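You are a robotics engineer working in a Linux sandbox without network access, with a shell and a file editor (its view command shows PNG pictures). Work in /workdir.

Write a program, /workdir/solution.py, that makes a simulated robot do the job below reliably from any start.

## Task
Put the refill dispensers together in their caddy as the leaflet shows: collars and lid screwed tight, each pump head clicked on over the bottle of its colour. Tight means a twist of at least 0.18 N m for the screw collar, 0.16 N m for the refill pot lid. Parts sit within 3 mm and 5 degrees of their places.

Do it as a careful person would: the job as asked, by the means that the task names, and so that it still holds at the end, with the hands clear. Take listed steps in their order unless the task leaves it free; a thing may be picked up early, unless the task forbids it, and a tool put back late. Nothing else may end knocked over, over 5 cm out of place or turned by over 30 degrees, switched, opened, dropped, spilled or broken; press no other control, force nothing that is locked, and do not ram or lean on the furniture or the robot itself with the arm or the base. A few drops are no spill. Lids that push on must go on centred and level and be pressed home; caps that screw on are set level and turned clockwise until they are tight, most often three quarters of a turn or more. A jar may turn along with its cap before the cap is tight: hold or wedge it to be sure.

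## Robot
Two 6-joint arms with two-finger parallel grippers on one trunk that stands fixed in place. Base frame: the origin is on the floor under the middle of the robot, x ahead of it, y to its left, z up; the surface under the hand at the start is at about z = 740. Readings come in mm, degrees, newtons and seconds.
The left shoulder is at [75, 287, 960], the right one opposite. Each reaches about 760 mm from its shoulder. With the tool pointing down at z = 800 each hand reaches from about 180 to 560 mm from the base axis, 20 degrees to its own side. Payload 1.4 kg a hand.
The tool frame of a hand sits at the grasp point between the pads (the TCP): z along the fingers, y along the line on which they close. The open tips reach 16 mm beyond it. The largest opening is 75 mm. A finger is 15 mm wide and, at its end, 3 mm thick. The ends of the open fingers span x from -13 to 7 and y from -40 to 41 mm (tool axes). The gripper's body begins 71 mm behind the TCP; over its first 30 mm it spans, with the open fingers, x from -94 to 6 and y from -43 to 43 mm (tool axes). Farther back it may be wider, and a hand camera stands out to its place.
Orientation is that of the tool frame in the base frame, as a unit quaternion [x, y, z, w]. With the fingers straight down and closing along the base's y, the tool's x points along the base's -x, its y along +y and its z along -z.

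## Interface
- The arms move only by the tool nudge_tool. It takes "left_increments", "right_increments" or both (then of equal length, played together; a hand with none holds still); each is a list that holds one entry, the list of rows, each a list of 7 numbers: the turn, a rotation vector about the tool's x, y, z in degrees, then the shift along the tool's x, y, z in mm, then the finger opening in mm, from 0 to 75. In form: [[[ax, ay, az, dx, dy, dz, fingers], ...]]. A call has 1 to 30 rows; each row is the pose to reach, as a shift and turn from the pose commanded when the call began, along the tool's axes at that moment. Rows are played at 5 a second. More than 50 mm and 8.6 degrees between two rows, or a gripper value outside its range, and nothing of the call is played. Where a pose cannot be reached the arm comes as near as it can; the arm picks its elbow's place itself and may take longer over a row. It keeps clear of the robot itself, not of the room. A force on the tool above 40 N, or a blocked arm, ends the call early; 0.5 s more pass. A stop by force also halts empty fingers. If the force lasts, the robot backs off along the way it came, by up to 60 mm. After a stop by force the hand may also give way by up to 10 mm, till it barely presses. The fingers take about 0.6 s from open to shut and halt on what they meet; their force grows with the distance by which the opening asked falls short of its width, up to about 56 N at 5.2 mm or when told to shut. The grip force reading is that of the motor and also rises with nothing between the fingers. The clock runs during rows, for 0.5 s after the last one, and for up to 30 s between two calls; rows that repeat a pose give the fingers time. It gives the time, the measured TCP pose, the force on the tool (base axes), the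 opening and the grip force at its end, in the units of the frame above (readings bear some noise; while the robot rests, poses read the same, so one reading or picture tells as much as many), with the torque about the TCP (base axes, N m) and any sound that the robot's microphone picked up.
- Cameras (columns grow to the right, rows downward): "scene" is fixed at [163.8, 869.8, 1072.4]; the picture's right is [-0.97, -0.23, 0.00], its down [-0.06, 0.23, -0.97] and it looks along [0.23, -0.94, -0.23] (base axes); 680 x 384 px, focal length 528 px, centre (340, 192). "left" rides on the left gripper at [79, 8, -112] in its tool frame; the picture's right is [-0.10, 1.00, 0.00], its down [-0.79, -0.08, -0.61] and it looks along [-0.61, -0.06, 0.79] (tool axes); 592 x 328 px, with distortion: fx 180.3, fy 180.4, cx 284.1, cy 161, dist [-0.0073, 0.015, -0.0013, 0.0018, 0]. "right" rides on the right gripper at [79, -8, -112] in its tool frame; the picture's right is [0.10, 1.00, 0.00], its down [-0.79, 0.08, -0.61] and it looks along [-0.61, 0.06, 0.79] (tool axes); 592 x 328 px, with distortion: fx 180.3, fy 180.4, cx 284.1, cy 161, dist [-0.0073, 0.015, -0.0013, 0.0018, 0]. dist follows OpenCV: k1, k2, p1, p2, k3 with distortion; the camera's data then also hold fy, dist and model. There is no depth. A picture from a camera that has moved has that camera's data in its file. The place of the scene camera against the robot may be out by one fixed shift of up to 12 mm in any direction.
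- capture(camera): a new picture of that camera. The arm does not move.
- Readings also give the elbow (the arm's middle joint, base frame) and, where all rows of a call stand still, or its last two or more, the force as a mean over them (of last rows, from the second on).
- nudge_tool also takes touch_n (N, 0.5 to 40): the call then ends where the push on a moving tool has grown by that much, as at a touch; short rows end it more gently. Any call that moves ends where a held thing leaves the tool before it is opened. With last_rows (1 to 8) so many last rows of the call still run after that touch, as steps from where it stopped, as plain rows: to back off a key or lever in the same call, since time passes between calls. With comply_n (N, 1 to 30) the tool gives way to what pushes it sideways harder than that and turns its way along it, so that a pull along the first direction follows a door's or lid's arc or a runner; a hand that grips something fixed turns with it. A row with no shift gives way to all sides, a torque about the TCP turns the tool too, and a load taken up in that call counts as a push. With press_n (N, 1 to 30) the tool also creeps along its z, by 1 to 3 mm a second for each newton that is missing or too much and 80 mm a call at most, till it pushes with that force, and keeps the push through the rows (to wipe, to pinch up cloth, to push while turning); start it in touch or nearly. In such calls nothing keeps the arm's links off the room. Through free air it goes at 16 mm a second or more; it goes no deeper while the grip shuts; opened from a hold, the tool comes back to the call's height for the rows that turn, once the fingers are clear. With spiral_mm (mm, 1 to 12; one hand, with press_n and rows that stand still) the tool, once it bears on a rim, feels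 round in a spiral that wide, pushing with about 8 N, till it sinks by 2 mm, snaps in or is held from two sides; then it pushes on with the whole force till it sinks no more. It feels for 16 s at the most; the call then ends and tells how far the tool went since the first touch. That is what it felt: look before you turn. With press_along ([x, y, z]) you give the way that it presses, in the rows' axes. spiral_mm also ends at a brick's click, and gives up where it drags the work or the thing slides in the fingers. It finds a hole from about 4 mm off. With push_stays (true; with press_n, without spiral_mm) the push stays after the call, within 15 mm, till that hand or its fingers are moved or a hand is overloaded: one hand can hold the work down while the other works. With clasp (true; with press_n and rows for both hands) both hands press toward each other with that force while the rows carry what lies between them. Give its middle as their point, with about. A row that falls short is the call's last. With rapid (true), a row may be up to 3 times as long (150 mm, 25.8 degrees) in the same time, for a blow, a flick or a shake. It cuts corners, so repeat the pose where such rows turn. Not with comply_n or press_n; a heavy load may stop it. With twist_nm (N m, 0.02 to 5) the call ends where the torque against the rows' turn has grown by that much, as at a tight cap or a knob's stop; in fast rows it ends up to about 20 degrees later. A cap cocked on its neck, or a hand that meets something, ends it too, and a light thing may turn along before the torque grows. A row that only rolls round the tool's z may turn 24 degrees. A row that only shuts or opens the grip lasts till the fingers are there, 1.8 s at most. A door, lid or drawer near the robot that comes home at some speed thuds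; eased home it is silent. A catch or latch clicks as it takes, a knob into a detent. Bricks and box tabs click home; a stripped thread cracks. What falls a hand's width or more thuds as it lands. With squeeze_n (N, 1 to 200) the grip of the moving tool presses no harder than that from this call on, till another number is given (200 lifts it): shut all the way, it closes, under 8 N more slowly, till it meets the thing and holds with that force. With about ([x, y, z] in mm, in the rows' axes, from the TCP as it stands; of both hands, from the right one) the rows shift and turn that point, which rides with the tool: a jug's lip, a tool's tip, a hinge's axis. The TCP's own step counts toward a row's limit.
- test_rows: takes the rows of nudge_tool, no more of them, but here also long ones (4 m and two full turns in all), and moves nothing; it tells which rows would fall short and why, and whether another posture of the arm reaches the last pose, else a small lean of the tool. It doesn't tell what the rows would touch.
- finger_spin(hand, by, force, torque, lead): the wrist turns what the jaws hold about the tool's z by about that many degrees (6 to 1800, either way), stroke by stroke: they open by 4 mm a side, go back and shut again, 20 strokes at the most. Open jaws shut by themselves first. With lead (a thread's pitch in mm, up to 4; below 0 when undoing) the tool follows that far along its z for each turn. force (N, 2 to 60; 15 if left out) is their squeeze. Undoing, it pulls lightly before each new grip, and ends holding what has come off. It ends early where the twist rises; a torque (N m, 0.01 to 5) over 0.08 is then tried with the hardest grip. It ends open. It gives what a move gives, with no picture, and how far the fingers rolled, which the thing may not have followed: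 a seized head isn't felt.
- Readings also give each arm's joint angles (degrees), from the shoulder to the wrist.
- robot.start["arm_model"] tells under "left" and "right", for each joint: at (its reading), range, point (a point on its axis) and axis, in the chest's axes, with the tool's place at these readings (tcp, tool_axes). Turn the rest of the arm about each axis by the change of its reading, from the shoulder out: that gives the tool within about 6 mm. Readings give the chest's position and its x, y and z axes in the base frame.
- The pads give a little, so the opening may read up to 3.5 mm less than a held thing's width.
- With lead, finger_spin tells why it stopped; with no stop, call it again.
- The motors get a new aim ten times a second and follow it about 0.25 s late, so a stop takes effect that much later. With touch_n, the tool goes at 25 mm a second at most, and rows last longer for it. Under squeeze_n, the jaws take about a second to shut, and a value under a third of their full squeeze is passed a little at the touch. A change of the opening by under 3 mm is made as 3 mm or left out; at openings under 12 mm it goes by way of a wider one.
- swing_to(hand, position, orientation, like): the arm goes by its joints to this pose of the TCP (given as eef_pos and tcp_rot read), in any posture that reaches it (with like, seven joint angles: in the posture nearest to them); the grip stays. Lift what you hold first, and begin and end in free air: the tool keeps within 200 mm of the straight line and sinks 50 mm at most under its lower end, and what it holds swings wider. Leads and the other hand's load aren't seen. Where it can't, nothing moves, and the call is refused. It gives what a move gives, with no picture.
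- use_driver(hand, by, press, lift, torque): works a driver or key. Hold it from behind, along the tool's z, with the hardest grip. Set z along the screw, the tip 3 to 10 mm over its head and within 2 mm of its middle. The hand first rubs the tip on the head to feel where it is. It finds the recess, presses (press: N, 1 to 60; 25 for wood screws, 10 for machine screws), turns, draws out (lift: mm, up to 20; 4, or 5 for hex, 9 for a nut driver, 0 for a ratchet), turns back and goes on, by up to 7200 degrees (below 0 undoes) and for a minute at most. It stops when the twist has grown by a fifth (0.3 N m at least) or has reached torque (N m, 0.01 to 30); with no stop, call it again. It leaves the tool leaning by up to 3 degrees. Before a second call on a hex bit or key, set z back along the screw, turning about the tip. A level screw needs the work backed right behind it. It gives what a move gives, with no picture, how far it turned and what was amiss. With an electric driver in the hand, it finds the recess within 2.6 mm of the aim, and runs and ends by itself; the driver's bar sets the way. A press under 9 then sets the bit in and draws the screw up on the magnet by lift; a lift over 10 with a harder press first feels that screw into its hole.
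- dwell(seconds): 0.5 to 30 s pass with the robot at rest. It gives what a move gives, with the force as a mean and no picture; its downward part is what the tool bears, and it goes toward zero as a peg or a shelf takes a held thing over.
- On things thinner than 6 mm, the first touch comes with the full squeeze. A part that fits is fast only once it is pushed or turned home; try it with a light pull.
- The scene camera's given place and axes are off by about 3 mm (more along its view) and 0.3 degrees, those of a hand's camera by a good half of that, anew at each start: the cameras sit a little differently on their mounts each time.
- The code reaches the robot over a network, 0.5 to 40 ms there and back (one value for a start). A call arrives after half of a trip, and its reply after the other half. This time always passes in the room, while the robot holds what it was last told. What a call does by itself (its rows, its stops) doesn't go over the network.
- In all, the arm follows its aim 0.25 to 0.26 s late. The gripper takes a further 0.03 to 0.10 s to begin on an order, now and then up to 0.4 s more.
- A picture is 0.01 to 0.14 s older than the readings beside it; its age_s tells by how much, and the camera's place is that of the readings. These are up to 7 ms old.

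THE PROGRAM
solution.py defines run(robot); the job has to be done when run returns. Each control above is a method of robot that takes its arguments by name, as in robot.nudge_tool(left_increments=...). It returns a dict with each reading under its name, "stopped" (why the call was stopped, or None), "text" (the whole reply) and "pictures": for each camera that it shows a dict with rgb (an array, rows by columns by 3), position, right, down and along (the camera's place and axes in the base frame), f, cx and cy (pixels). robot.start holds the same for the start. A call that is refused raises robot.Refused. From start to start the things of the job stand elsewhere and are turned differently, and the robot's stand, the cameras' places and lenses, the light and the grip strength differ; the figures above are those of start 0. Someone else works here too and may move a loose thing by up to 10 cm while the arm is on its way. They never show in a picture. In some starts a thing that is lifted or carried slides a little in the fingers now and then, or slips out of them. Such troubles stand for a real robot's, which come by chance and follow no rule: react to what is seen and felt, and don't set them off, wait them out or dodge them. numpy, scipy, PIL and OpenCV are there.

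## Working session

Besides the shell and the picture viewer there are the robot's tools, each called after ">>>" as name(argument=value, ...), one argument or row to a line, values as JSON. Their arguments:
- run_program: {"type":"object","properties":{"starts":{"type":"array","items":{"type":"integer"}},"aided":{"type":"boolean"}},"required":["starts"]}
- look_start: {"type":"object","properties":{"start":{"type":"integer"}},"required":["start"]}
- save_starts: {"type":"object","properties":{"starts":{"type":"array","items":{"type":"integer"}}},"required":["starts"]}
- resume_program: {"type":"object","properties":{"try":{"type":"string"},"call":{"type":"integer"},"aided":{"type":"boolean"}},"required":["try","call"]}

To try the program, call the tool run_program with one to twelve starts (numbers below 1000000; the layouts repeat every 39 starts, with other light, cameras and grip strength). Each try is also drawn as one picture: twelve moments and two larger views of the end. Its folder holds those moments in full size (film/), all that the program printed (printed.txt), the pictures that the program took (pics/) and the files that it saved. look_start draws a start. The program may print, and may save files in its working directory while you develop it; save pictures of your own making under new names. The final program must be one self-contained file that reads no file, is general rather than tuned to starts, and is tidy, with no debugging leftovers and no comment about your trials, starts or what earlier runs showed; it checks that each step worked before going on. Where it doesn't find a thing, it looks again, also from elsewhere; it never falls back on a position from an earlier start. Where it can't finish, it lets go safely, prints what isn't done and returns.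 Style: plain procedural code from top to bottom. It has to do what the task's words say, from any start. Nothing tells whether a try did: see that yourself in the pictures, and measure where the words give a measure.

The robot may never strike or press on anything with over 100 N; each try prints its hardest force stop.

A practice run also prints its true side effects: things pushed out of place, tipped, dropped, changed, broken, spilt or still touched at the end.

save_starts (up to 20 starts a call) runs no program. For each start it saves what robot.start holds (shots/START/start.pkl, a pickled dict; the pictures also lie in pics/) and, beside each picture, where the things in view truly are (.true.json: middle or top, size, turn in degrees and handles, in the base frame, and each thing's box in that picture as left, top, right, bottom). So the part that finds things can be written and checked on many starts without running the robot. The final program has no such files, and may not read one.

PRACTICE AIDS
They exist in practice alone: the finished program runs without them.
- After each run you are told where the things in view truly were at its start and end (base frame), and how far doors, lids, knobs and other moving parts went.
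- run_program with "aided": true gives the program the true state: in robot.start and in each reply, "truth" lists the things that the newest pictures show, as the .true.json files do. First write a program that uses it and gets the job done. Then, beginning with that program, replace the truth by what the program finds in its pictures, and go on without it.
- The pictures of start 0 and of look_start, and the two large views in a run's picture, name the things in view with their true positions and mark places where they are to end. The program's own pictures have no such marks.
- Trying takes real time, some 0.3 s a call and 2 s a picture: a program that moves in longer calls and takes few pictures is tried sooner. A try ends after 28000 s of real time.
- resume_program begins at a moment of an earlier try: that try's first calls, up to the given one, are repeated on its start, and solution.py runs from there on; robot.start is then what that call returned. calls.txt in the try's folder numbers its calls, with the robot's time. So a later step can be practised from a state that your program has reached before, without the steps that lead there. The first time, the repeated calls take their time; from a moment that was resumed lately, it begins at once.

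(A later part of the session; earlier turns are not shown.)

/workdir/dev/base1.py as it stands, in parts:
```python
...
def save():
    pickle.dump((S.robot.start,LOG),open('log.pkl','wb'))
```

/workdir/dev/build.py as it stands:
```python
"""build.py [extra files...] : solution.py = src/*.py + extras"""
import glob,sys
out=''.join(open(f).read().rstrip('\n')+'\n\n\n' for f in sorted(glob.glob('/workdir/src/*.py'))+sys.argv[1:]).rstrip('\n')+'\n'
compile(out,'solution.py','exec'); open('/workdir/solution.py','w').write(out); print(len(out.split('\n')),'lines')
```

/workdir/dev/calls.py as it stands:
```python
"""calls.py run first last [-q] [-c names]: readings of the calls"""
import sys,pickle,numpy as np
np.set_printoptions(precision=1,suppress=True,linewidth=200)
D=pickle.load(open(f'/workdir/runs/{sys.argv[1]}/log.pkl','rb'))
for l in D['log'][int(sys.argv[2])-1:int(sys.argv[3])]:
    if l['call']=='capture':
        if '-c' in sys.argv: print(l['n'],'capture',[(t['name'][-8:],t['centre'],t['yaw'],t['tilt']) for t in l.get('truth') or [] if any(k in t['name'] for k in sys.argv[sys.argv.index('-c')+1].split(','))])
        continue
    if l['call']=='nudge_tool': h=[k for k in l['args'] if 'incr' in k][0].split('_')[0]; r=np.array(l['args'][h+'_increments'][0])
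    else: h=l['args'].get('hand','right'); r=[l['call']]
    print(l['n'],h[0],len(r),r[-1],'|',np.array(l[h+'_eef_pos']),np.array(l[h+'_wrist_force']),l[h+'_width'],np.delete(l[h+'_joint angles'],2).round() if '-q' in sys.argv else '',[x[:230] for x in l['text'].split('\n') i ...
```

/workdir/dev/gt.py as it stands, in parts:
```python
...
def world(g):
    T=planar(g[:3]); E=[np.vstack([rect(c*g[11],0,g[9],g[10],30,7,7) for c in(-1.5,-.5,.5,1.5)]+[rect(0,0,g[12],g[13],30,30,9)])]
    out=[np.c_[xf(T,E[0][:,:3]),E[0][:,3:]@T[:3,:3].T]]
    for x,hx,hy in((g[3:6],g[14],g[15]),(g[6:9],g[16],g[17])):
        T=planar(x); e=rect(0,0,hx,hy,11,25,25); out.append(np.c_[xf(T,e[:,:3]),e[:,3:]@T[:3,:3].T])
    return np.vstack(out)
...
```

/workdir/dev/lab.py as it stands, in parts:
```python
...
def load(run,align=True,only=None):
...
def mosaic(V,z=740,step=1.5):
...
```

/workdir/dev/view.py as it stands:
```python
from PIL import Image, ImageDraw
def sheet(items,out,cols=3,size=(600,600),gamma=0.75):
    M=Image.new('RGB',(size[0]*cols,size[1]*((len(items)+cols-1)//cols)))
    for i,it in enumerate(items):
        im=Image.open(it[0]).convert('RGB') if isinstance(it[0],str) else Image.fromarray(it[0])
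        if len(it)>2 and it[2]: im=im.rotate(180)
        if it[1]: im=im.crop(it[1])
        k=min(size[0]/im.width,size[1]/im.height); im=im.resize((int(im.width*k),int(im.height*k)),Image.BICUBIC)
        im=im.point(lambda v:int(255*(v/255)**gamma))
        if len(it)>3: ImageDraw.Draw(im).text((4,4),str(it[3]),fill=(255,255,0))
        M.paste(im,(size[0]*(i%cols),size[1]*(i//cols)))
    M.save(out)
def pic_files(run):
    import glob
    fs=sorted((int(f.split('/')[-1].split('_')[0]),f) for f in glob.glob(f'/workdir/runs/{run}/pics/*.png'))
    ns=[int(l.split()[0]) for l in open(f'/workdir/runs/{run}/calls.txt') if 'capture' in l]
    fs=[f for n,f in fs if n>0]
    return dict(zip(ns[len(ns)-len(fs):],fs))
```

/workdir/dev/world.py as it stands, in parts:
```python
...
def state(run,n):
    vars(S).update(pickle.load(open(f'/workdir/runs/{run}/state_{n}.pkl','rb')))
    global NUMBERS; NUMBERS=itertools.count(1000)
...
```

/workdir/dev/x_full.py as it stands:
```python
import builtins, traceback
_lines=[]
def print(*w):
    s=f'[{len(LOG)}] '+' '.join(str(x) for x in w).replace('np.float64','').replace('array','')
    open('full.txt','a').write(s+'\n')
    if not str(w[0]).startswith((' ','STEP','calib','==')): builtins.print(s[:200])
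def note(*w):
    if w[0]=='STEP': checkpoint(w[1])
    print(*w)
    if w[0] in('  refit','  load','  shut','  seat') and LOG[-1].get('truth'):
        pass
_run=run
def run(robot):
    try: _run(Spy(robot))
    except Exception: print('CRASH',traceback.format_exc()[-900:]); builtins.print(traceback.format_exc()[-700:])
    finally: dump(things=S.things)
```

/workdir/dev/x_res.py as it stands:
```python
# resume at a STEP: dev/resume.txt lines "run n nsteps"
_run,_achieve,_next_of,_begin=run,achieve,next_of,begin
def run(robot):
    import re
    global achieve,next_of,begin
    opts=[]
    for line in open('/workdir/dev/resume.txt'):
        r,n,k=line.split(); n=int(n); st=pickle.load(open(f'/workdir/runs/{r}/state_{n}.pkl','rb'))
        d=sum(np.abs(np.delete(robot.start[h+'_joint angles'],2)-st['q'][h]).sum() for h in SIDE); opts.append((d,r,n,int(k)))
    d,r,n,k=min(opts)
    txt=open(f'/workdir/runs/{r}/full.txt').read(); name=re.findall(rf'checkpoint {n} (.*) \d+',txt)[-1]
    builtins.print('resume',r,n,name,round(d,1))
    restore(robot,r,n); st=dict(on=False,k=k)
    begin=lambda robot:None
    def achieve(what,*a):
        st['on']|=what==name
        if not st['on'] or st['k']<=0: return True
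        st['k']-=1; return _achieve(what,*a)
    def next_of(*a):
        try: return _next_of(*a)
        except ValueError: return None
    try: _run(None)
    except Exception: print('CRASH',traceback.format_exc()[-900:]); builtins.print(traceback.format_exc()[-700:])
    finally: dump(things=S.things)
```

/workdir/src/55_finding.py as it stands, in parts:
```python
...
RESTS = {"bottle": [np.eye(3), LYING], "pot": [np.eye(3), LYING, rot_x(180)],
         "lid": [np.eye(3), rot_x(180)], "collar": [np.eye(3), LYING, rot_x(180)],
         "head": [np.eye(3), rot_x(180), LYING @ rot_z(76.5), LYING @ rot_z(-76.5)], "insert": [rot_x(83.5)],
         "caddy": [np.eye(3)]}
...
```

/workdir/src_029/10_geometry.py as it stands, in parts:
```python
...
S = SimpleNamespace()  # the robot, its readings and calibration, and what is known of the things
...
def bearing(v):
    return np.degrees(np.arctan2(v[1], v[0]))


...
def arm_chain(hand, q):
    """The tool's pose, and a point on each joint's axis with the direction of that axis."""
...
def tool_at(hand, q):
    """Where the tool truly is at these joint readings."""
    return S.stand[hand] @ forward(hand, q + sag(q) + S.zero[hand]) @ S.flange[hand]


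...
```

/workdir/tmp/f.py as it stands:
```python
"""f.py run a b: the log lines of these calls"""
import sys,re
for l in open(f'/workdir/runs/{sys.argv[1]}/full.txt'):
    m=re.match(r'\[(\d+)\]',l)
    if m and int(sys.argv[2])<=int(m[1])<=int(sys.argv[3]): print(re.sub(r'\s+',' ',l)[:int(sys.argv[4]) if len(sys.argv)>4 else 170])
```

>>> resume_program(
  try="029_start55",
  call=807,
  aided=true,
)

```text
start 55: the program crashed; ended at 1571 s after 0 calls; force stops 0; side effects: none; picture: runs/032_start55/film.png
truly, at the start (base frame, mm): bottle caddy middle [432.0, 40.0, 755.0], turned 149.0 degrees; cleanser dispenser middle [441.0, 281.0, 795.0], turned 95.0 degrees; pump insert middle [480.0, -135.0, 812.0], turned -90.0 degrees; toner dispenser middle [460.0, 415.0, 795.0], turned -90.0 degrees; pump insert middle [480.0, -205.0, 812.0], turned -90.0 degrees; lotion dispenser middle [361.0, 323.0, 795.0], turned 161.0 degrees; pump insert middle [480.0, -275.0, 812.0], turned -90.0 degrees; refill pot middle [370.0, 390.0, 776.0], turned -90.0 degrees; screw collar middle [410.0, -135.0, 756.0], turned -90.0 degrees; pump head middle [554.0, -194.0, 749.0], turned -11.0 degrees; screw collar middle [435.0, -185.0, 756.0], turned 1.0 degrees; pump head middle [336.0, -260.0, 757.0], turned -112.0 degrees; screw collar middle [420.0, -259.0, 756.0], turned -121.0 degrees; pump head middle [267.0, -195.0, 747.0], turned -103.0 degrees; refill pot lid middle [563.0, 299.0, 748.0], turned -74.0 degrees; pump board middle [415.0, -205.0, 789.0], turned -90.0 degrees
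truly, at the end (base frame, mm): bottle caddy middle [300.0, 61.0, 755.0], turned 90.0 degrees; cleanser dispenser middle [300.0, -32.0, 795.0], turned 89.0 degrees; pump insert middle [300.0, 91.0, 816.0], turned -94.0 degrees; toner dispenser middle [300.0, 30.0, 795.0], turned 179.0 degrees; pump insert middle [300.0, 30.0, 816.0], turned -89.0 degrees; lotion dispenser middle [300.0, 92.0, 795.0], turned 88.0 degrees; pump insert middle [300.0, -33.0, 816.0], turned -77.0 degrees; refill pot middle [300.0, 154.0, 776.0], turned 180.0 degrees; screw collar middle [300.0, -32.0, 838.0], turned 130.0 degrees; pump head middle [309.0, -33.0, 871.0], turned 91.0 degrees; screw collar middle [300.0, 92.0, 838.0], turned 41.0 degrees; pump head middle [308.0, 29.0, 871.0], turned 89.0 degrees; screw collar middle [300.0, 30.0, 838.0], turned -82.0 degrees; pump head middle [267.0, -195.0, 747.0], turned -103.0 degrees; refill pot lid middle [563.0, 299.0, 748.0], turned -74.0 degrees; bottle board middle [415.0, 350.0, 745.0], turned -90.0 degrees
Traceback (most recent call last):
  File "solution.py", line 2213, in run
    builtins.print('resume',r,n,name,round(d,1))
    ^^^^^^^^
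NameError: name 'builtins' is not defined. Did you forget to import 'builtins'?
```

>>> resume_program(
  try="029_start54",
  call=600,
  aided=true,
)

```text
start 54: the program crashed; ended at 1180 s after 0 calls; force stops 0; side effects: none; picture: runs/033_start54/film.png
truly, at the start (base frame, mm): bottle caddy middle [401.0, 36.0, 755.0], turned -16.0 degrees; cleanser dispenser middle [355.0, 243.0, 795.0], turned -102.0 degrees; pump insert middle [480.0, -185.0, 812.0], turned -90.0 degrees; toner dispenser middle [460.0, 365.0, 795.0], turned -90.0 degrees; pump insert middle [480.0, -255.0, 812.0], turned -90.0 degrees; lotion dispenser middle [572.0, 338.0, 787.0], turned -150.0 degrees; pump insert middle [480.0, -325.0, 812.0], turned -90.0 degrees; refill pot middle [341.0, 325.0, 776.0], turned -92.0 degrees; screw collar middle [429.0, -174.0, 756.0], turned -36.0 degrees; pump head middle [398.0, -333.0, 757.0], turned 146.0 degrees; screw collar middle [339.0, -347.0, 756.0], turned 79.0 degrees; pump head middle [560.0, -354.0, 749.0], turned 144.0 degrees; screw collar middle [428.0, -248.0, 756.0], turned 75.0 degrees; pump head middle [377.0, -187.0, 757.0], turned 24.0 degrees; refill pot lid middle [401.0, 320.0, 756.0], turned -92.0 degrees; pump board middle [415.0, -255.0, 789.0], turned -90.0 degrees
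truly, at the end (base frame, mm): bottle caddy middle [320.0, 19.0, 755.0], turned 90.0 degrees; cleanser dispenser middle [321.0, -74.0, 795.0], turned -91.0 degrees; pump insert middle [320.0, 49.0, 816.0], turned -85.0 degrees; toner dispenser middle [321.0, -12.0, 795.0], turned -180.0 degrees; pump insert middle [320.0, -13.0, 816.0], turned -76.0 degrees; lotion dispenser middle [320.0, 50.0, 795.0], turned 89.0 degrees; pump insert middle [321.0, -74.0, 816.0], turned -76.0 degrees; refill pot middle [320.0, 113.0, 776.0], turned -90.0 degrees; screw collar middle [320.0, 50.0, 838.0], turned -10.0 degrees; pump head middle [329.0, -75.0, 871.0], turned 89.0 degrees; screw collar middle [321.0, -74.0, 838.0], turned 69.0 degrees; pump head middle [560.0, -354.0, 749.0], turned 144.0 degrees; screw collar middle [321.0, -12.0, 838.0], turned -96.0 degrees; pump head middle [377.0, -187.0, 757.0], turned 24.0 degrees; refill pot lid middle [401.0, 320.0, 756.0], turned -92.0 degrees; pump board middle [415.0, -255.0, 789.0], turned -90.0 degrees
Traceback (most recent call last):
  File "solution.py", line 2213, in run
    builtins.print('resume',r,n,name,round(d,1))
    ^^^^^^^^
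NameError: name 'builtins' is not defined. Did you forget to import 'builtins'?
```

```bash
cd /workdir; sed -i 's/^_run,_achieve,_next_of,_begin=run,achieve,next_of,begin/_achieve,_next_of=achieve,next_of/' dev/x_res.py; python3 dev/build.py dev/dbg.py dev/x_full.py dev/x_res.py
```

```text
2244 lines
```

>>> resume_program(
  try="029_start42",
  call=343,
  aided=true,
)

```text
start 42: the program ran to its end; ended at 1021 s after 159 calls; force stops 0; side effects: none; picture: runs/034_start42/film.png
truly, at the start (base frame, mm): bottle caddy middle [406.0, 44.0, 755.0], turned 10.0 degrees; cleanser dispenser middle [505.0, 281.0, 795.0], turned 166.0 degrees; pump insert middle [480.0, -135.0, 812.0], turned -90.0 degrees; toner dispenser middle [437.0, 420.0, 795.0], turned -109.0 degrees; pump insert middle [480.0, -205.0, 812.0], turned -90.0 degrees; lotion dispenser middle [478.0, 357.0, 795.0], turned -80.0 degrees; pump insert middle [480.0, -275.0, 812.0], turned -90.0 degrees; refill pot middle [383.0, 381.0, 776.0], turned -80.0 degrees; screw collar middle [410.0, -135.0, 756.0], turned -90.0 degrees; pump head middle [531.0, -217.0, 749.0], turned -94.0 degrees; screw collar middle [567.0, -296.0, 748.0], turned 175.0 degrees; pump head middle [338.0, -210.0, 757.0], turned -162.0 degrees; screw collar middle [397.0, -297.0, 756.0], turned 79.0 degrees; pump head middle [303.0, -91.0, 749.0], turned 82.0 degrees; refill pot lid middle [412.0, 321.0, 756.0], turned -107.0 degrees; bottle board middle [434.0, 349.0, 745.0], turned -80.0 degrees
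truly, at the end (base frame, mm): bottle caddy middle [308.0, 79.0, 755.0], turned 91.0 degrees; cleanser dispenser middle [309.0, -14.0, 795.0], turned 179.0 degrees; pump insert middle [308.0, 112.0, 816.0], turned -89.0 degrees; toner dispenser middle [308.0, 48.0, 795.0], turned 91.0 degrees; pump insert middle [309.0, 49.0, 816.0], turned -84.0 degrees; lotion dispenser middle [307.0, 111.0, 795.0], turned -179.0 degrees; pump insert middle [309.0, -14.0, 816.0], turned -76.0 degrees; refill pot middle [307.0, 173.0, 776.0], turned 1.0 degrees; screw collar middle [410.0, -135.0, 756.0], turned -90.0 degrees; pump head middle [530.0, -217.0, 749.0], turned -94.0 degrees; screw collar middle [567.0, -296.0, 748.0], turned 175.0 degrees; pump head middle [338.0, -210.0, 757.0], turned -162.0 degrees; screw collar middle [309.0, -14.0, 838.0], turned 134.0 degrees; pump head middle [303.0, -91.0, 749.0], turned 82.0 degrees; refill pot lid middle [412.0, 321.0, 756.0], turned -107.0 degrees; pump board middle [415.0, -205.0, 789.0], turned -90.0 degrees
resume 029_start42 343 a collar on the green bottle 0.3
[4] a collar on the green bottle: it is not where it was
[159] All done.
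```

```bash
cd /workdir; python3 tmp/f.py 034_start42 0 100 200 | grep -v "refit caddy" | head -50; python3 dev/calls.py 034_start42 14 32 -q 2>&1 | cut -c1-200 | head -30
```

```text
[0] == checkpoint 343 a collar on the green bottle 0 
[0] STEP a collar on the green bottle 
[2] find collar gold [(0.89, 0.82, [395.0, -301.0], 0), (0.49, 0.82, [395.0, -301.0], 180), (0.4, 0.82, [385.0, -304.0], 90)] 
[2] plan collar gold [ 395.24 -300.65 756.5 ] 0 19 128 30 [((0.5), 'right', (270, (0.0), 0), (270, (0.0), 0), ([313.19, -13.8 , 835.51]), 0)] 
[4] refit collar 74 0.31 -0.008 [-3.04 -1.01 -0.01 0. -0. 0. ] 
[4] a collar on the green bottle: it is not where it was 
[10] find collar gold [] 
[10] find collar gold [(0.91, 0.81, [480.0, -250.0], 0), (0.47, 0.81, [480.0, -250.0], 180), (0.42, 0.82, [472.0, -260.0], 90)] 
[14] find collar gold [(0.91, 0.83, [480.0, -250.0], 0), (0.55, 0.83, [481.0, -251.0], 180), (0.45, 0.82, [469.0, -252.0], 90)] 
[14] plan collar gold [ 479.68 -250.46 756.5 ] 0 -4 0 30 [] 
[14] drag 3.5193338186086223 right [[ -0.14 -0.61 0.78 470.92] 
[24] find collar gold [] 
[24] find collar gold [(0.59, 0.88, [462.0, -248.0], 0), (0.44, 0.88, [464.0, -248.0], 180), (0.45, 0.86, [450.0, -247.0], 90)] 
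[28] find collar gold [(0.52, 0.85, [449.0, -247.0], 90), (0.45, 0.75, [460.0, -248.0], 0), (0.52, 0.75, [461.0, -248.0], 180)] 
[28] plan collar gold [ 457.6 -247.96 763. ] 90 81 0 30 [] 
[28] drag 2.4214167138641622 right [[ -0.13 -0.81 0.57 452.22] 
[37] find collar gold [] 
[37] find collar gold [(0.88, 0.78, [432.0, -245.0], 180), (0.7, 0.78, [433.0, -244.0], 0), (0.45, 0.77, [419.0, -248.0], 90)] 
[41] find collar gold [(0.89, 0.74, [432.0, -244.0], 180), (0.63, 0.74, [433.0, -244.0], 0), (0.6, 0.71, [423.0, -241.0], 90)] 
[41] plan collar gold [ 432.37 -244.29 756.5 ] 180 -4 0 30 [] 
[41] drag 2.0336663450699155 right [[ -0.4 0.75 0.53 427.4 ] 
[50] find collar gold [] 
[50] find collar gold [(0.65, 0.86, [412.0, -247.0], 0), (0.72, 0.87, [400.0, -254.0], 90), (0.46, 0.86, [414.0, -248.0], 180)] 
[54] find collar gold [(0.73, 0.79, [399.0, -254.0], 90), (0.56, 0.7, [412.0, -245.0], 0), (0.57, 0.7, [413.0, -247.0], 180)] 
[54] plan collar gold [ 405.57 -248.37 763. ] 90 132 4 30 [((15.1), 'right', (270, (120.0), 0), (270, (120.0), 0), ([ 405. , -246.5, 763. ]), 90)] 
[56] refit collar 99 0.68 0.024 [ 0.06 0.92 0.03 -0.01 0.01 -1.5 ] 
[56] refit collar 99 0.69 0.023 [-0.17 -0.08 0.02 -0.01 0.01 -0.82] 
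[58] refit collar 99 0.68 0.044 [-0.58 -1.2 0.05 -0.01 0.01 -2.14] 
[58] refit collar 197 0.73 0.036 [ 0.15 0.71 -0.04 -0.02 0.02 -0.38] 
[62] refit collar 55 0.73 0.048 [-0.76 0.43 0.16 -0. 0.01 1.48] 
[62] shut 30.4 [ 0.17 0.83 -0.6 -0.76 0.06 -1.13] 
[64] load collar 56 0.71 0.031 [ 0.21 -0.18 0.13 -0.02 0.03 0.05] 30.1 
[67] load collar 54 0.8 0.016 [-0.32 -0.04 0.1 0.03 -0. 0.05] 30.1 
[73] find collar gold [(0.66, 0.74, [406.0, -245.0], 90), (0.5, 0.53, [412.0, -249.0], 0), (0.57, 0.53, [412.0, -252.0], 180)] 
[73] find collar gold [(0.66, 0.74, [406.0, -245.0], 90), (0.5, 0.53, [412.0, -249.0], 0), (0.57, 0.53, [412.0, -252.0], 180)] 
[77] find collar gold [(0.75, 0.83, [406.0, -245.0], 90), (0.51, 0.68, [410.0, -253.0], 0), (0.46, 0.68, [409.0, -254.0], 180)] 
[77] plan collar gold [ 405.97 -253.99 763. ] 90 -2 25 30 [((7.6), 'right', (270, (52.5), 0), (330, (52.5), 0), ([312.97, -14.14, 835.54]), 0)] 
[80] refit collar 61 0.86 -0.019 [-0.36 0.95 -0.01 0.01 -0. -0.75] 
[80] refit collar 61 0.86 -0.019 [-0. 0. -0.01 0.01 -0. 0.02] 
[82] refit collar 60 0.84 -0.017 [-0.16 0.46 -0.01 0.02 -0. 0.38] 
[82] refit collar 121 0.77 -0.019 [ 0.08 -0.23 0. 0.01 -0. -0.26] 
[88] refit collar 36 0.83 -0.04 [-0.75 1.87 -0.03 0.03 -0. 0.86] 
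[88] shut 30.1 [ 0.97 -0.87 0.94 0.69 -0.13 -0.56] 
[90] load collar 35 0.82 -0.041 [-0.02 0.01 0.01 0.09 -0. 0.01] 30.1 
[95] load collar 35 0.83 -0.01 [-0.15 0.09 0.23 -0.05 0.06 0. ] 30.1 
[95] refit bottle 58 0.97 0.005 [ 0.03 0.06 0.03 -0. 0.02 0.21] 
[99] load collar 35 0.91 -0.002 [-0.23 0.13 0.07 -0.04 0.02 0. ] 30.1 
[99] refit bottle 93 0.98 0.003 [-0.09 0.09 0.02 0.03 0.07 0.16] 
15 r 24 [ 39.9   7.  -45.4  62.3  62.7  58.3   0. ] | [ 408.3 -227.7  814.1] [ 0.6 -0.6  1.6] 0.0 [ 31.  24. 152. -43. 120. -68.] 
16 r 5 [ 0.1  0.  -0.3 -3.  19.2 14.4  0. ] | [ 408.1 -227.8  790.9] [0.3 0.4 1.5] 0.0 [ 31.  32. 152. -52. 120. -69.] 
17 r 29 [ -0.5   0.2  -0.1   5.3 -35.2  54.9   0. ] | [ 472.3 -236.8  787.3] [-0.8  0.4  0.3] 0.0 [ 24.  37. 140. -47. 115. -75.] 
18 r 2 [ 0.7  0.1  0.3 -1.7 -6.1 -2.   0. ] | [ 474.1 -235.9  789.1] [ 0.2  0.2 -1.8] 0.0 [ 24.  36. 139. -45. 115. -74.] 
19 r 21 [ -3.1  -0.6  -0.8  -0.8  59.1 -50.    0. ] | [ 400.4 -229.1  771.1] [ 1.2  0.3 -1.1] 0.0 [ 31.  35. 152. -50. 119. -69.] 
20 r 2 [-0.5  0.2 -0.5  0.   1.9  1.3  0. ] | [ 399.9 -229.1  770.8] [-0.6  0.1  0.7] 0.0 [ 31.  35. 152. -50. 119. -69.] 
21 r 5 [  3.3   0.1   1.5  -0.6 -21.3  -7.2   0. ] | [ 407.7 -227.3  789.7] [ 1.1  1.  -1.9] 0.0 [ 31.  31. 152. -50. 120. -69.] 
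22 r 5 [ -0.4  -0.    0.1   2.5 -21.5 -16.7   0. ] | [ 408.1 -228.3  818.6] [-0.2  0.5 -1.7] 0.0 [ 31.  22. 152. -42. 120. -69.] 
23 r 29 [-38.3  19.8  69.2   1.3 -20.5 -12.7  75. ] | [ 410.2 -228.6  845.3] [-1.2  0.6  1.8] 74.8 [ 13.  22. 109.  35.  92.  -4.] 
25 r 12 [ 12.9 -11.6  35.5 -57.6 -16.4 -42.   75. ] | [ 457.5 -230.2  895.4] [ 1.6  0.2 -0.3] 74.8 [ 14.  20. 101.  38. 107.  32.] 
27 r 19 [-29.4  -2.4 -63.5   0.  -12.8   1.6  75. ] | [ 453.8 -241.1  895.3] [ 0.8 -0.2  0. ] 74.8 [  7.  18. 104.  36.  77. -39.] 
29 r 16 [ 23.3  12.3 -44.5  55.9  61.1  46.4   0. ] | [ 392.5 -226.6  827.9] [-0.2  0.   1.5] 0.0 [ 28.  11. 144.  -6. 110. -65.] 
30 r 5 [-0.1  0.2 -0.5 -1.5 16.3 19.5  0. ] | [ 391.6 -226.3  803.6] [ 0.7 -0.5  0.9] 0.0 [ 29.  17. 145. -13. 110. -66.] 
31 r 29 [ -0.3   0.1   0.2   6.  -51.8  41.4   0. ] | [ 455.6 -234.4  801.1] [-2.5 -0.9  0.6] 0.0 [ 22.  26. 132. -11. 107. -71.] 
32 r 20 [ -2.   -0.4  -0.2  -4.6  65.7 -35.2   0. ] | [ 381.9 -228.   787.5] [ 1.1 -0.2 -1.8] 0.0 [ 29.  19. 146. -14. 109. -65.] 
```

>>> resume_program(
  try="029_start55",
  call=807,
  aided=true,
)

```text
start 55: the program ran to its end; ended at 1741 s after 77 calls; force stops 0; side effects: none; picture: runs/035_start55/film.png
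truly, at the start (base frame, mm): bottle caddy middle [432.0, 40.0, 755.0], turned 149.0 degrees; cleanser dispenser middle [441.0, 281.0, 795.0], turned 95.0 degrees; pump insert middle [480.0, -135.0, 812.0], turned -90.0 degrees; toner dispenser middle [460.0, 415.0, 795.0], turned -90.0 degrees; pump insert middle [480.0, -205.0, 812.0], turned -90.0 degrees; lotion dispenser middle [361.0, 323.0, 795.0], turned 161.0 degrees; pump insert middle [480.0, -275.0, 812.0], turned -90.0 degrees; refill pot middle [370.0, 390.0, 776.0], turned -90.0 degrees; screw collar middle [410.0, -135.0, 756.0], turned -90.0 degrees; pump head middle [554.0, -194.0, 749.0], turned -11.0 degrees; screw collar middle [435.0, -185.0, 756.0], turned 1.0 degrees; pump head middle [336.0, -260.0, 757.0], turned -112.0 degrees; screw collar middle [420.0, -259.0, 756.0], turned -121.0 degrees; pump head middle [267.0, -195.0, 747.0], turned -103.0 degrees; refill pot lid middle [563.0, 299.0, 748.0], turned -74.0 degrees; pump board middle [415.0, -205.0, 789.0], turned -90.0 degrees
truly, at the end (base frame, mm): bottle caddy middle [300.0, 61.0, 755.0], turned 90.0 degrees; cleanser dispenser middle [300.0, -32.0, 795.0], turned 89.0 degrees; pump insert middle [300.0, 91.0, 816.0], turned -94.0 degrees; toner dispenser middle [300.0, 30.0, 795.0], turned 179.0 degrees; pump insert middle [300.0, 30.0, 816.0], turned -89.0 degrees; lotion dispenser middle [300.0, 92.0, 795.0], turned 89.0 degrees; pump insert middle [300.0, -33.0, 816.0], turned -77.0 degrees; refill pot middle [300.0, 154.0, 776.0], turned 180.0 degrees; screw collar middle [300.0, -32.0, 838.0], turned 130.0 degrees; pump head middle [309.0, -33.0, 871.0], turned 91.0 degrees; screw collar middle [300.0, 92.0,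 838.0], turned 42.0 degrees; pump head middle [308.0, 29.0, 871.0], turned 89.0 degrees; screw collar middle [300.0, 30.0, 838.0], turned -82.0 degrees; pump head middle [309.0, 92.0, 871.0], turned 92.0 degrees; refill pot lid middle [563.0, 299.0, 748.0], turned -74.0 degrees; bottle board middle [415.0, 350.0, 745.0], turned -90.0 degrees
resume 029_start55 807 the pink head on its bottle 0.2
[37] the pink head on its bottle: the fingers shut to 0 mm instead of 35 mm
[77] All done.
```

>>> resume_program(
  try="029_start54",
  call=600,
  aided=true,
)

```text
start 54: the program ran to its end; ended at 1480 s after 132 calls; force stops 0; side effects: none; picture: runs/036_start54/film.png
truly, at the start (base frame, mm): bottle caddy middle [401.0, 36.0, 755.0], turned -16.0 degrees; cleanser dispenser middle [355.0, 243.0, 795.0], turned -102.0 degrees; pump insert middle [480.0, -185.0, 812.0], turned -90.0 degrees; toner dispenser middle [460.0, 365.0, 795.0], turned -90.0 degrees; pump insert middle [480.0, -255.0, 812.0], turned -90.0 degrees; lotion dispenser middle [572.0, 338.0, 787.0], turned -150.0 degrees; pump insert middle [480.0, -325.0, 812.0], turned -90.0 degrees; refill pot middle [341.0, 325.0, 776.0], turned -92.0 degrees; screw collar middle [429.0, -174.0, 756.0], turned -36.0 degrees; pump head middle [398.0, -333.0, 757.0], turned 146.0 degrees; screw collar middle [339.0, -347.0, 756.0], turned 79.0 degrees; pump head middle [560.0, -354.0, 749.0], turned 144.0 degrees; screw collar middle [428.0, -248.0, 756.0], turned 75.0 degrees; pump head middle [377.0, -187.0, 757.0], turned 24.0 degrees; refill pot lid middle [401.0, 320.0, 756.0], turned -92.0 degrees; pump board middle [415.0, -255.0, 789.0], turned -90.0 degrees
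truly, at the end (base frame, mm): bottle caddy middle [320.0, 19.0, 755.0], turned 90.0 degrees; cleanser dispenser middle [321.0, -74.0, 795.0], turned -91.0 degrees; pump insert middle [320.0, 49.0, 816.0], turned -85.0 degrees; toner dispenser middle [321.0, -12.0, 795.0], turned -180.0 degrees; pump insert middle [320.0, -13.0, 816.0], turned -76.0 degrees; lotion dispenser middle [320.0, 50.0, 795.0], turned 89.0 degrees; pump insert middle [321.0, -74.0, 816.0], turned -76.0 degrees; refill pot middle [320.0, 113.0, 776.0], turned -90.0 degrees; screw collar middle [320.0, 50.0, 838.0], turned -10.0 degrees; pump head middle [329.0, -75.0, 871.0], turned 89.0 degrees; screw collar middle [321.0, -74.0, 838.0], turned 69.0 degrees; pump head middle [329.0, -13.0, 871.0], turned 91.0 degrees; screw collar middle [321.0, -12.0, 838.0], turned -96.0 degrees; pump head middle [377.0, -187.0, 757.0], turned 24.0 degrees; refill pot lid middle [401.0, 320.0, 756.0], turned -92.0 degrees; bottle board middle [415.0, 300.0, 745.0], turned -90.0 degrees
resume 029_start54 600 the blue head on its bottle 0.4
[43] the blue head on its bottle: the arm has been stopped
[132] All done.
```

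```bash
cd /workdir; python3 tmp/f.py 035_start55 0 80 230 | grep -v "refit caddy" | head -50; python3 tmp/f.py 036_start54 0 115 230 | grep -v "refit caddy\|refit head" | head -50; python3 dev/calls.py 036_start54 34 46 -q 2>&1 | cut -c1-220 | head -30
```

```text
[0] == checkpoint 807 the pink head on its bottle 0 
[0] STEP the pink head on its bottle 
[3] find head pink [(0.79, 0.82, [290.0, -189.0], 90), (0.52, 0.79, [281.0, -189.0], 0), (0.46, 0.68, [281.0, -197.0], 90)] 
[3] find head pink [(0.79, 0.82, [290.0, -189.0], 90), (0.52, 0.79, [281.0, -189.0], 0), (0.46, 0.68, [281.0, -197.0], 90)] 
[7] find head pink [(0.77, 0.82, [291.0, -189.0], 90), (0.53, 0.77, [283.0, -187.0], 0), (0.42, 0.71, [276.0, -181.0], 90)] 
[7] plan head pink [ 282.3 -187.17 748.99] 90 -105 5 52 [((21.2), 'right', (13.5, (-97.5), 0), (13.5, (-97.5), 0), ([ 379.5 , -142.21, 756.99]), 90)] 
[9] refit head 73 0.85 -0.016 [-1.23 0.44 -0.01 -0. -0. 2.57] 
[9] refit head 73 0.85 -0.016 [-0.03 0.03 -0.01 -0. -0. 0.24] 
[11] refit head 73 0.85 -0.017 [ 0.03 -0.48 -0.01 0. 0. 0.22] 
[11] refit head 145 0.82 -0.019 [-0.07 0.07 0.02 0. 0. 0.08] 
[15] refit head 55 0.8 -0.002 [ 0.9 1.6 0.03 -0. 0. -1.61] 
[15] shut 33.2 [-0.61 1.78 -5.08 -0.34 -0.09 1.55] 
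[17] load head 54 0.86 0.008 [ 0.08 0.42 0. 0.01 -0.01 -0.02] 33.2 
[19] load head 54 0.8 -0.008 [-0.32 0.03 -0.06 -0.01 -0.01 0.09] 33.2 
[25] find head pink [(0.79, 0.91, [380.0, -141.0], 90), (0.51, 0.8, [375.0, -147.0], 0), (0.44, 0.83, [368.0, -153.0], 90)] 
[25] find head pink [(0.79, 0.91, [380.0, -141.0], 90), (0.51, 0.8, [375.0, -147.0], 0), (0.44, 0.83, [368.0, -153.0], 90)] 
[29] find head pink [(0.86, 0.88, [381.0, -140.0], 90), (0.58, 0.76, [376.0, -148.0], 0), (0.52, 0.81, [368.0, -153.0], 90)] 
[29] plan head pink [ 376.19 -148.32 756.99] 90 -29 18 52 [((15.4), 'right', (13.5, (-45.0), 0), (13.5, (-37.5), 0), ([ 405., -375., 740.]), 0)] 
[31] refit head 71 0.93 -0.018 [-1.46 -2.18 -0.04 -0. 0. -1.23] 
[31] refit head 71 0.94 -0.018 [-0.06 -0.01 -0.01 0. 0. 0.29] 
[33] refit head 71 0.82 -0.055 [-0.88 -1.32 -0.1 0.01 0.01 -2.29] 
[33] refit head 144 0.76 -0.018 [ 1.11 2.35 -0.53 0.03 0.02 2.33] 
[37] the pink head on its bottle: the fingers shut to 0 mm instead of 35 mm 
[43] find head pink [] 
[43] find head pink [(0.8, 0.89, [405.0, -131.0], 0), (0.62, 0.82, [411.0, -126.0], 90), (0.52, 0.86, [396.0, -134.0], 90)] 
[47] find head pink [(0.89, 0.89, [404.0, -131.0], 0), (0.55, 0.78, [410.0, -126.0], 90), (0.52, 0.81, [395.0, -132.0], 90)] 
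[47] plan head pink [ 404.27 -131.41 757. ] 0 4 89 53 [((2.3), 'right', (278, (15.0), 0), (278, (15.0), 0), ([313. , 91.12, 867.24]), 0)] 
[49] refit head 70 0.97 0.012 [ 0.14 -0.59 0.01 0. -0. 0.23] 
[49] refit head 70 0.97 0.012 [-0. 0. 0. 0. -0. -0.] 
[51] refit head 69 0.94 0.01 [-0.05 0.14 0. 0. -0. -0.38] 
[51] refit head 139 0.95 0.011 [ 0.03 -0.1 -0.05 0.01 -0. 0.23] 
[57] refit head 51 0.81 -0.009 [ 3.24 -0.99 0.06 0. 0. 1.39] 
[57] shut 16.8 [-1.51 2.99 0.12 -0.43 0.07 -1.3 ] 
[59] load head 52 0.84 -0.004 [-0.02 0.06 -0.07 0.03 -0.01 -0.05] 16.8 
[63] load head 52 0.92 -0.009 [ 0.02 0.05 0.04 -0.01 -0.03 0.16] 16.8 
[63] refit bottle 68 0.87 0.019 [-0.29 -0.11 0.02 0. 0.02 -0.65] 
[65] load head 52 0.92 -0.02 [-0.02 -0.01 -0.03 -0.02 -0.02 0.13] 16.8 
[65] refit bottle 68 0.87 0.019 [-0.25 -0.19 0.03 0.02 0.01 -0.79] 
[68] hover [ 0.21 0.26 124.84 -0.12 0.05 -0.01] 
[69] touch [ 0.18 0.11 121.1 0.02 -0.04 -0.03] 
[70] wiggle [ 0.37 0.14 119.89 0.07 -0.12 0.11] 
[71] press 8 [ 0.32 -0.58 118.21 -0.06 -0.15 0.13] False 
[72] press 13 [ 0.38 -0.89 116.06 -0.43 0.03 0.18] False 
[73] press 17 [ 0.01 -1.68 111.87 -0.75 0.22 0.04] True 
[77] refit bottle 68 0.89 0.012 [-0.52 -0.14 -0. 0.02 0.02 -0.72] 
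[77] refit head 69 0.85 -0.022 [ 0.2 -0.75 1.11 -0.25 0.16 1.68] 
[77] seat True [ 0.2 -0.75 1.11 -0.25 0.16 1.68] 
[77] All done. 
[0] == checkpoint 600 the blue head on its bottle 0 
[0] STEP the blue head on its bottle 
[2] find head blue [(0.62, 0.7, [566.0, -356.0], 90), (0.42, 0.66, [554.0, -345.0], 90)] 
[2] find head blue [(0.62, 0.7, [566.0, -356.0], 90), (0.42, 0.66, [554.0, -345.0], 90)] 
[6] find head blue [(0.89, 0.68, [556.0, -354.0], 180), (0.59, 0.64, [564.0, -358.0], 90), (0.53, 0.64, [551.0, -348.0], 90)] 
[6] plan head blue [ 555.57 -354.34 749. ] 180 144 11 61 [((39.0), 'right', (262, (-180.0), 0), (262, (-180.0), 0), ([ 390., -450., 758.]), 180)] 
[13] shut 16.8 [0.08 1.77 3.1 0.24 0.06 0.55] 
[15] load head 72 0.98 -0.043 [ 0.02 0.06 0.03 0.02 0.02 -0.04] 16.8 
[18] load head 72 0.94 -0.026 [-0.02 0.13 -0.07 -0.02 -0.04 0.04] 16.8 
[24] find head blue [(0.84, 0.68, [389.0, -451.0], 180), (0.66, 0.66, [398.0, -453.0], 90), (0.49, 0.65, [393.0, -443.0], 90)] 
[24] find head blue [(0.84, 0.68, [389.0, -451.0], 180), (0.66, 0.66, [398.0, -453.0], 90), (0.49, 0.65, [393.0, -443.0], 90)] 
[28] find head blue [(0.88, 0.47, [389.0, -451.0], 180), (0.67, 0.46, [398.0, -455.0], 90), (0.46, 0.43, [384.0, -444.0], 90)] 
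[28] plan head blue [ 389.01 -451.07 749. ] 180 -3 33 61 [((30.0), 'right', (166.5, (-135.0), 0), (166.5, (-127.5), 0), ([ 292.21, -484.5 , 748.99]), 90)] 
[38] shut 33.8 [ 3.96 0.95 1.22 -0.21 0.21 -0.24] 
[40] load head 74 0.84 -0.097 [ 0.01 0.06 0.01 -0.01 0.05 0. ] 33.8 
[43] aim here [-0.22 -0.37 -0.1 -0.04 -0.03 -0.09] 33.8 
[43] the blue head on its bottle: the arm has been stopped 
[48] load head 74 0.8 -0.091 [ 0.03 -0. 0.04 0.01 0.05 0.02] 33.8 
[56] find head blue [(0.87, 0.66, [361.0, -477.0], 180), (0.6, 0.65, [366.0, -484.0], 90), (0.56, 0.63, [363.0, -468.0], 90)] 
[56] find head blue [(0.87, 0.66, [361.0, -477.0], 180), (0.6, 0.65, [366.0, -484.0], 90), (0.56, 0.63, [363.0, -468.0], 90)] 
[60] find head blue [(0.91, 0.48, [361.0, -477.0], 180), (0.65, 0.5, [369.0, -483.0], 90), (0.59, 0.47, [355.0, -471.0], 90)] 
[60] plan head blue [ 361.23 -477.24 749. ] 180 -44 37 62 [((34.1), 'right', (166.5, (-135.0), 0), (166.5, (-120.0), 0), ([ 405. , -306. , 756.99]), 90)] 
[69] shut 33.5 [ 4.28 1.23 0.31 -0.25 -0.02 -0.2 ] 
[71] load head 75 0.83 -0.089 [-0.09 -0.19 0.04 0.03 -0.01 -0.01] 33.5 
[74] load head 75 0.77 -0.068 [-0.36 0.12 0. -0.02 -0. -0.1 ] 33.5 
[80] find head blue [(0.84, 0.83, [404.0, -301.0], 90), (0.6, 0.84, [403.0, -311.0], 0), (0.46, 0.76, [410.0, -318.0], 90)] 
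[80] find head blue [(0.84, 0.83, [404.0, -301.0], 90), (0.6, 0.84, [403.0, -311.0], 0), (0.46, 0.76, [410.0, -318.0], 90)] 
[84] find head blue [(0.86, 0.88, [405.0, -302.0], 90), (0.62, 0.71, [402.0, -310.0], 0), (0.5, 0.8, [409.0, -318.0], 90)] 
[84] plan head blue [ 405. -310.52 756.99] 90 0 23 62 [((14.8), 'right', (346.5, (52.5), 0), (346.5, (45.0), 0), ([ 375., -435., 740.]), 0)] 
[94] shut 33.5 [-1.48 1.77 2.46 -0.39 -0.15 0.23] 
[96] load head 61 0.94 0.005 [ 0.09 0.16 0.02 -0. -0. 0.05] 33.5 
[99] load head 60 0.92 -0.013 [-0.03 0.28 0.14 -0.08 -0.1 0.06] 33.5 
[105] find head blue [(0.91, 0.67, [373.0, -436.0], 0), (0.46, 0.64, [375.0, -428.0], 90), (0.34, 0.63, [365.0, -437.0], 90)] 
[105] plan head blue [ 372.71 -436.12 749. ] 0 26 55 62 [((0.3), 'right', (278, (0.0), 0), (278, (0.0), 0), ([313.94, -14.75, 867.52]), 0)] 
[112] shut 16.8 [ 0.44 1.93 0.44 -0.38 -0.16 1.12] 
[114] load head 50 0.92 -0.032 [-0. 0.05 -0.03 0.03 0.02 -0.09] 16.8 
34 r 2 [ 0.1 -0.5 -0.  -2.3 -3.1 -1.4 52. ] | [ 391.8 -441.6  766.9] [-0.3 -0.2  0.4] 51.8 [-32.  25. 144. -27.  62. -38.] 
35 r 2 [ 0.3  0.3  0.2  1.3 -1.   0.5 52. ] | [ 392.6 -443.2  767.3] [-0.3  0.2  1. ] 51.8 [-32.  25. 143. -27.  62. -38.] 
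36 r 7 [-0.4  0.  -0.3  5.2  3.3  4.5 52. ] | [ 392.5 -441.2  761.6] [-1.5  0.1  2.8] 51.8 [-32.  26. 144. -29.  62. -38.] 
37 r 2 [ 0.1 -0.3  0.1 -2.5  0.1 -1.1  0. ] | [ 392.9 -441.1  761.8] [-0.6  0.3  0.9] 33.8 [-32.  26. 144. -29.  62. -38.] 
39 r 5 [ -0.    0.    0.  -17.8  -2.1 -17.1   0. ] | [ 391.5 -439.5  782.5] [ 0.  -0.2 -1.4] 33.8 [-32.  21. 144. -23.  62. -38.] 
41 r 30 [   5.6   14.2  104.5  -23.3   -2.8 -121.2    0. ] | [ 321.5 -451.5  886.2] [-1.8  4.1  0. ] 33.8 [-52.   7. 128.  31.  58.  38.] 
42 r 27 [  4.5   3.9  60.6 -50.6 -82.1  76.6   0. ] | [ 299.6 -488.1  814.8] [-1.3  2.6 -1.2] 33.8 [-63.  24. 131.  25.  56.  82.] ['the right forearm leant on something, up to 19 N', 'stops so far: 1', 'stopped in row 2
43 r 1 swing_to | [ 299.4 -488.4  814.7] [ 0.4 -0.6 -0.2] 33.8 [-63.  24. 131.  25.  56.  82.] ['stops so far: 1']
44 r 2 [-0.2  0.  -0.  -0.3  0.6 -0.3  0. ] | [ 299.5 -488.5  814.7] [-1.1  1.   0.9] 33.8 [-63.  24. 131.  25.  56.  82.] ['stops so far: 1']
45 r 6 [  0.2  -0.1  -0.   17.2   1.4 -24.1   0. ] | [ 299.1 -487.5  841.8] [ 0.1  1.9 -3.4] 33.8 [-63.  20. 130.  32.  56.  82.] ['the right forearm leant on something, up to 5 N', 'stops so far: 1']
46 r 30 [ -11.   -49.5 -119.4   33.9   22.3   69.8    0. ] | [ 368.8 -469.8  804.4] [ 0.7 -1.4 -0.8] 33.8 [-27.  13. 151. -31.  95.   3.] ['stops so far: 1']
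```

```bash
cd /workdir; export OMP_NUM_THREADS=1 OPENBLAS_NUM_THREADS=1; cat > tmp/t2.py <<'E'
exec(open('/workdir/dev/lab.py').read()); exec(open('/workdir/dev/world.py').read())
D,V=load('029_start54',False,list(range(1,60))); state('029_start54',600)
for t in S.things:
    if t.kind not in RESTS: print(t.kind,t.T[:3,3],bearing(t.T[:,0]))
q=np.array([-63,24,131,25,56,82.]); print(arm_chain('right',q+S.zero['right'])[1], tool_at('right',q))
L=pickle.load(open('/workdir/runs/036_start54/log.pkl','rb'))['log']; print(L[41]['text'][:1500])
im=mosaic(V); Image.fromarray(im).save('/workdir/tmp/a.png')
E
rm -f tmp/a.png; python3 tmp/t2.py; ls runs/036_start54 runs/036_start54/film
```

```text
shelf [0. 0. 0.] 0.0
tray [413.52 297.75 740.28] -90.58509688138396
board [ 406.43 -259.24  740.  ] -90.59295880725136
rack [ 471.43 -259.91  747.22] -90.59295880725136
leaflet [571.   3. 740.] -92.0
cloth [ 475. -510.  740.] 0.0
cloth [ 481. -552.  740.] 0.0
cloth [ 499. -483.  740.] 0.0
cloth [ 505. -579.  740.] 0.0
cloth [ 526. -459.  740.] 0.0
cloth [ 538. -591.  740.] 0.0
cloth [ 562. -456.  740.] 0.0
cloth [ 574. -588.  740.] 0.0
cloth [ 598. -462.  740.] 0.0
cloth [ 610. -591.  740.] 0.0
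cloth [ 634. -468.  740.] 0.0
cloth [ 646. -591.  740.] 0.0
cloth [ 670. -477.  740.] 0.0
cloth [ 682. -594.  740.] 0.0
cloth [ 691. -513.  740.] 0.0
cloth [ 706. -624.  740.] 0.0
cloth [ 706. -549.  740.] 0.0
cloth [ 736. -570.  740.] 0.0
wall [400. 595. 740.] 0.0
wall [ 400. -631.  740.] 180.0
[[  60.   -300.    960.  ]
 [  68.63 -318.04  960.  ]
 [ 116.9  -419.04 1199.09]
 [ 184.03 -559.47 1000.61]
 [ 182.14 -555.52  926.74]
 [ 182.14 -555.52  926.74]] [[   0.69    0.5     0.52  300.49]
 [   0.41   -0.86    0.29 -491.11]
 [   0.6     0.01   -0.8   822.16]
 [   0.      0.      0.      1.  ]]
time: 1291.4
left_eef_pos: [318.1, 346.4, 999.6]
left_tcp_rot: [-0.082, 0.996, 0.021, 0.004]
left_wrist_force: [-1.7, -0.1, -0.9]
left_ft_torque: [-0.01, 0.0, -0.05]
left_width: 51.2
left_gripper_force: 0.0
left_joint angles: [-8.8, 6.8, 0.0, 92.8, 79.7, 92.4, 0.6]
left_elbow: [110.9, 308.1, 1222.0]
right_eef_pos: [299.6, -488.1, 814.8]
right_tcp_rot: [0.912, 0.286, 0.29, -0.054]
right_wrist_force: [-1.3, 2.6, -1.2]
right_ft_torque: [-0.06, -0.08, 0.02]
right_width: 33.8
right_gripper_force: 49.7
right_joint angles: [-63.3, 24.5, 0.0, 131.3, 25.1, 55.7, 81.7]
right_elbow: [118.1, -416.0, 1200.0]
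right joints allow a turn about the tool's z of: [30.0, -210.0]
the right forearm leant on something, up to 19 N
chest position: [-0.1, 0.1, 959.9]
chest axes: [[1.0, 0.0, 0.0], [0.0, 1.0, 0.0], [0.0, 0.0, 1.0]]
stops so far: 1
stopped in row 23 (right hand): the arm was blocked; the commanded pose is now the measured one
runs/036_start54:
calls.txt
film
film.png
full.txt
log.pkl
pics
printed.txt
solution.py
state_600.pkl

runs/036_start54/film:
00_1180s.png
01_1180s.png
02_1244s.png
03_1244s.png
04_1310s.png
05_1310s.png
06_1384s.png
07_1384s.png
08_1458s.png
09_1458s.png
10_1480s.png
11_1480s.png
```

View /workdir/tmp/a.png

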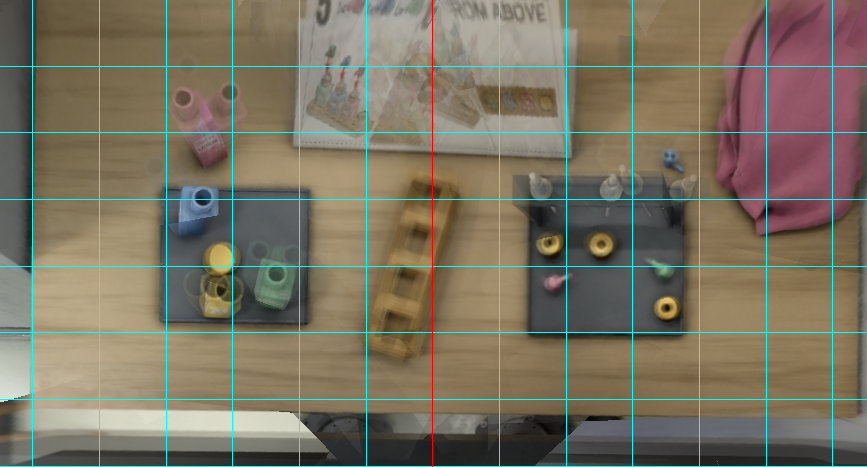

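```bash
cd /workdir; python3 -c "
from PIL import Image
a=Image.open('runs/036_start54/film.png'); print(a.size); a.thumbnail((1500,1500)); a.save('tmp/a.png')"
```

```text
(1280, 1000)
```

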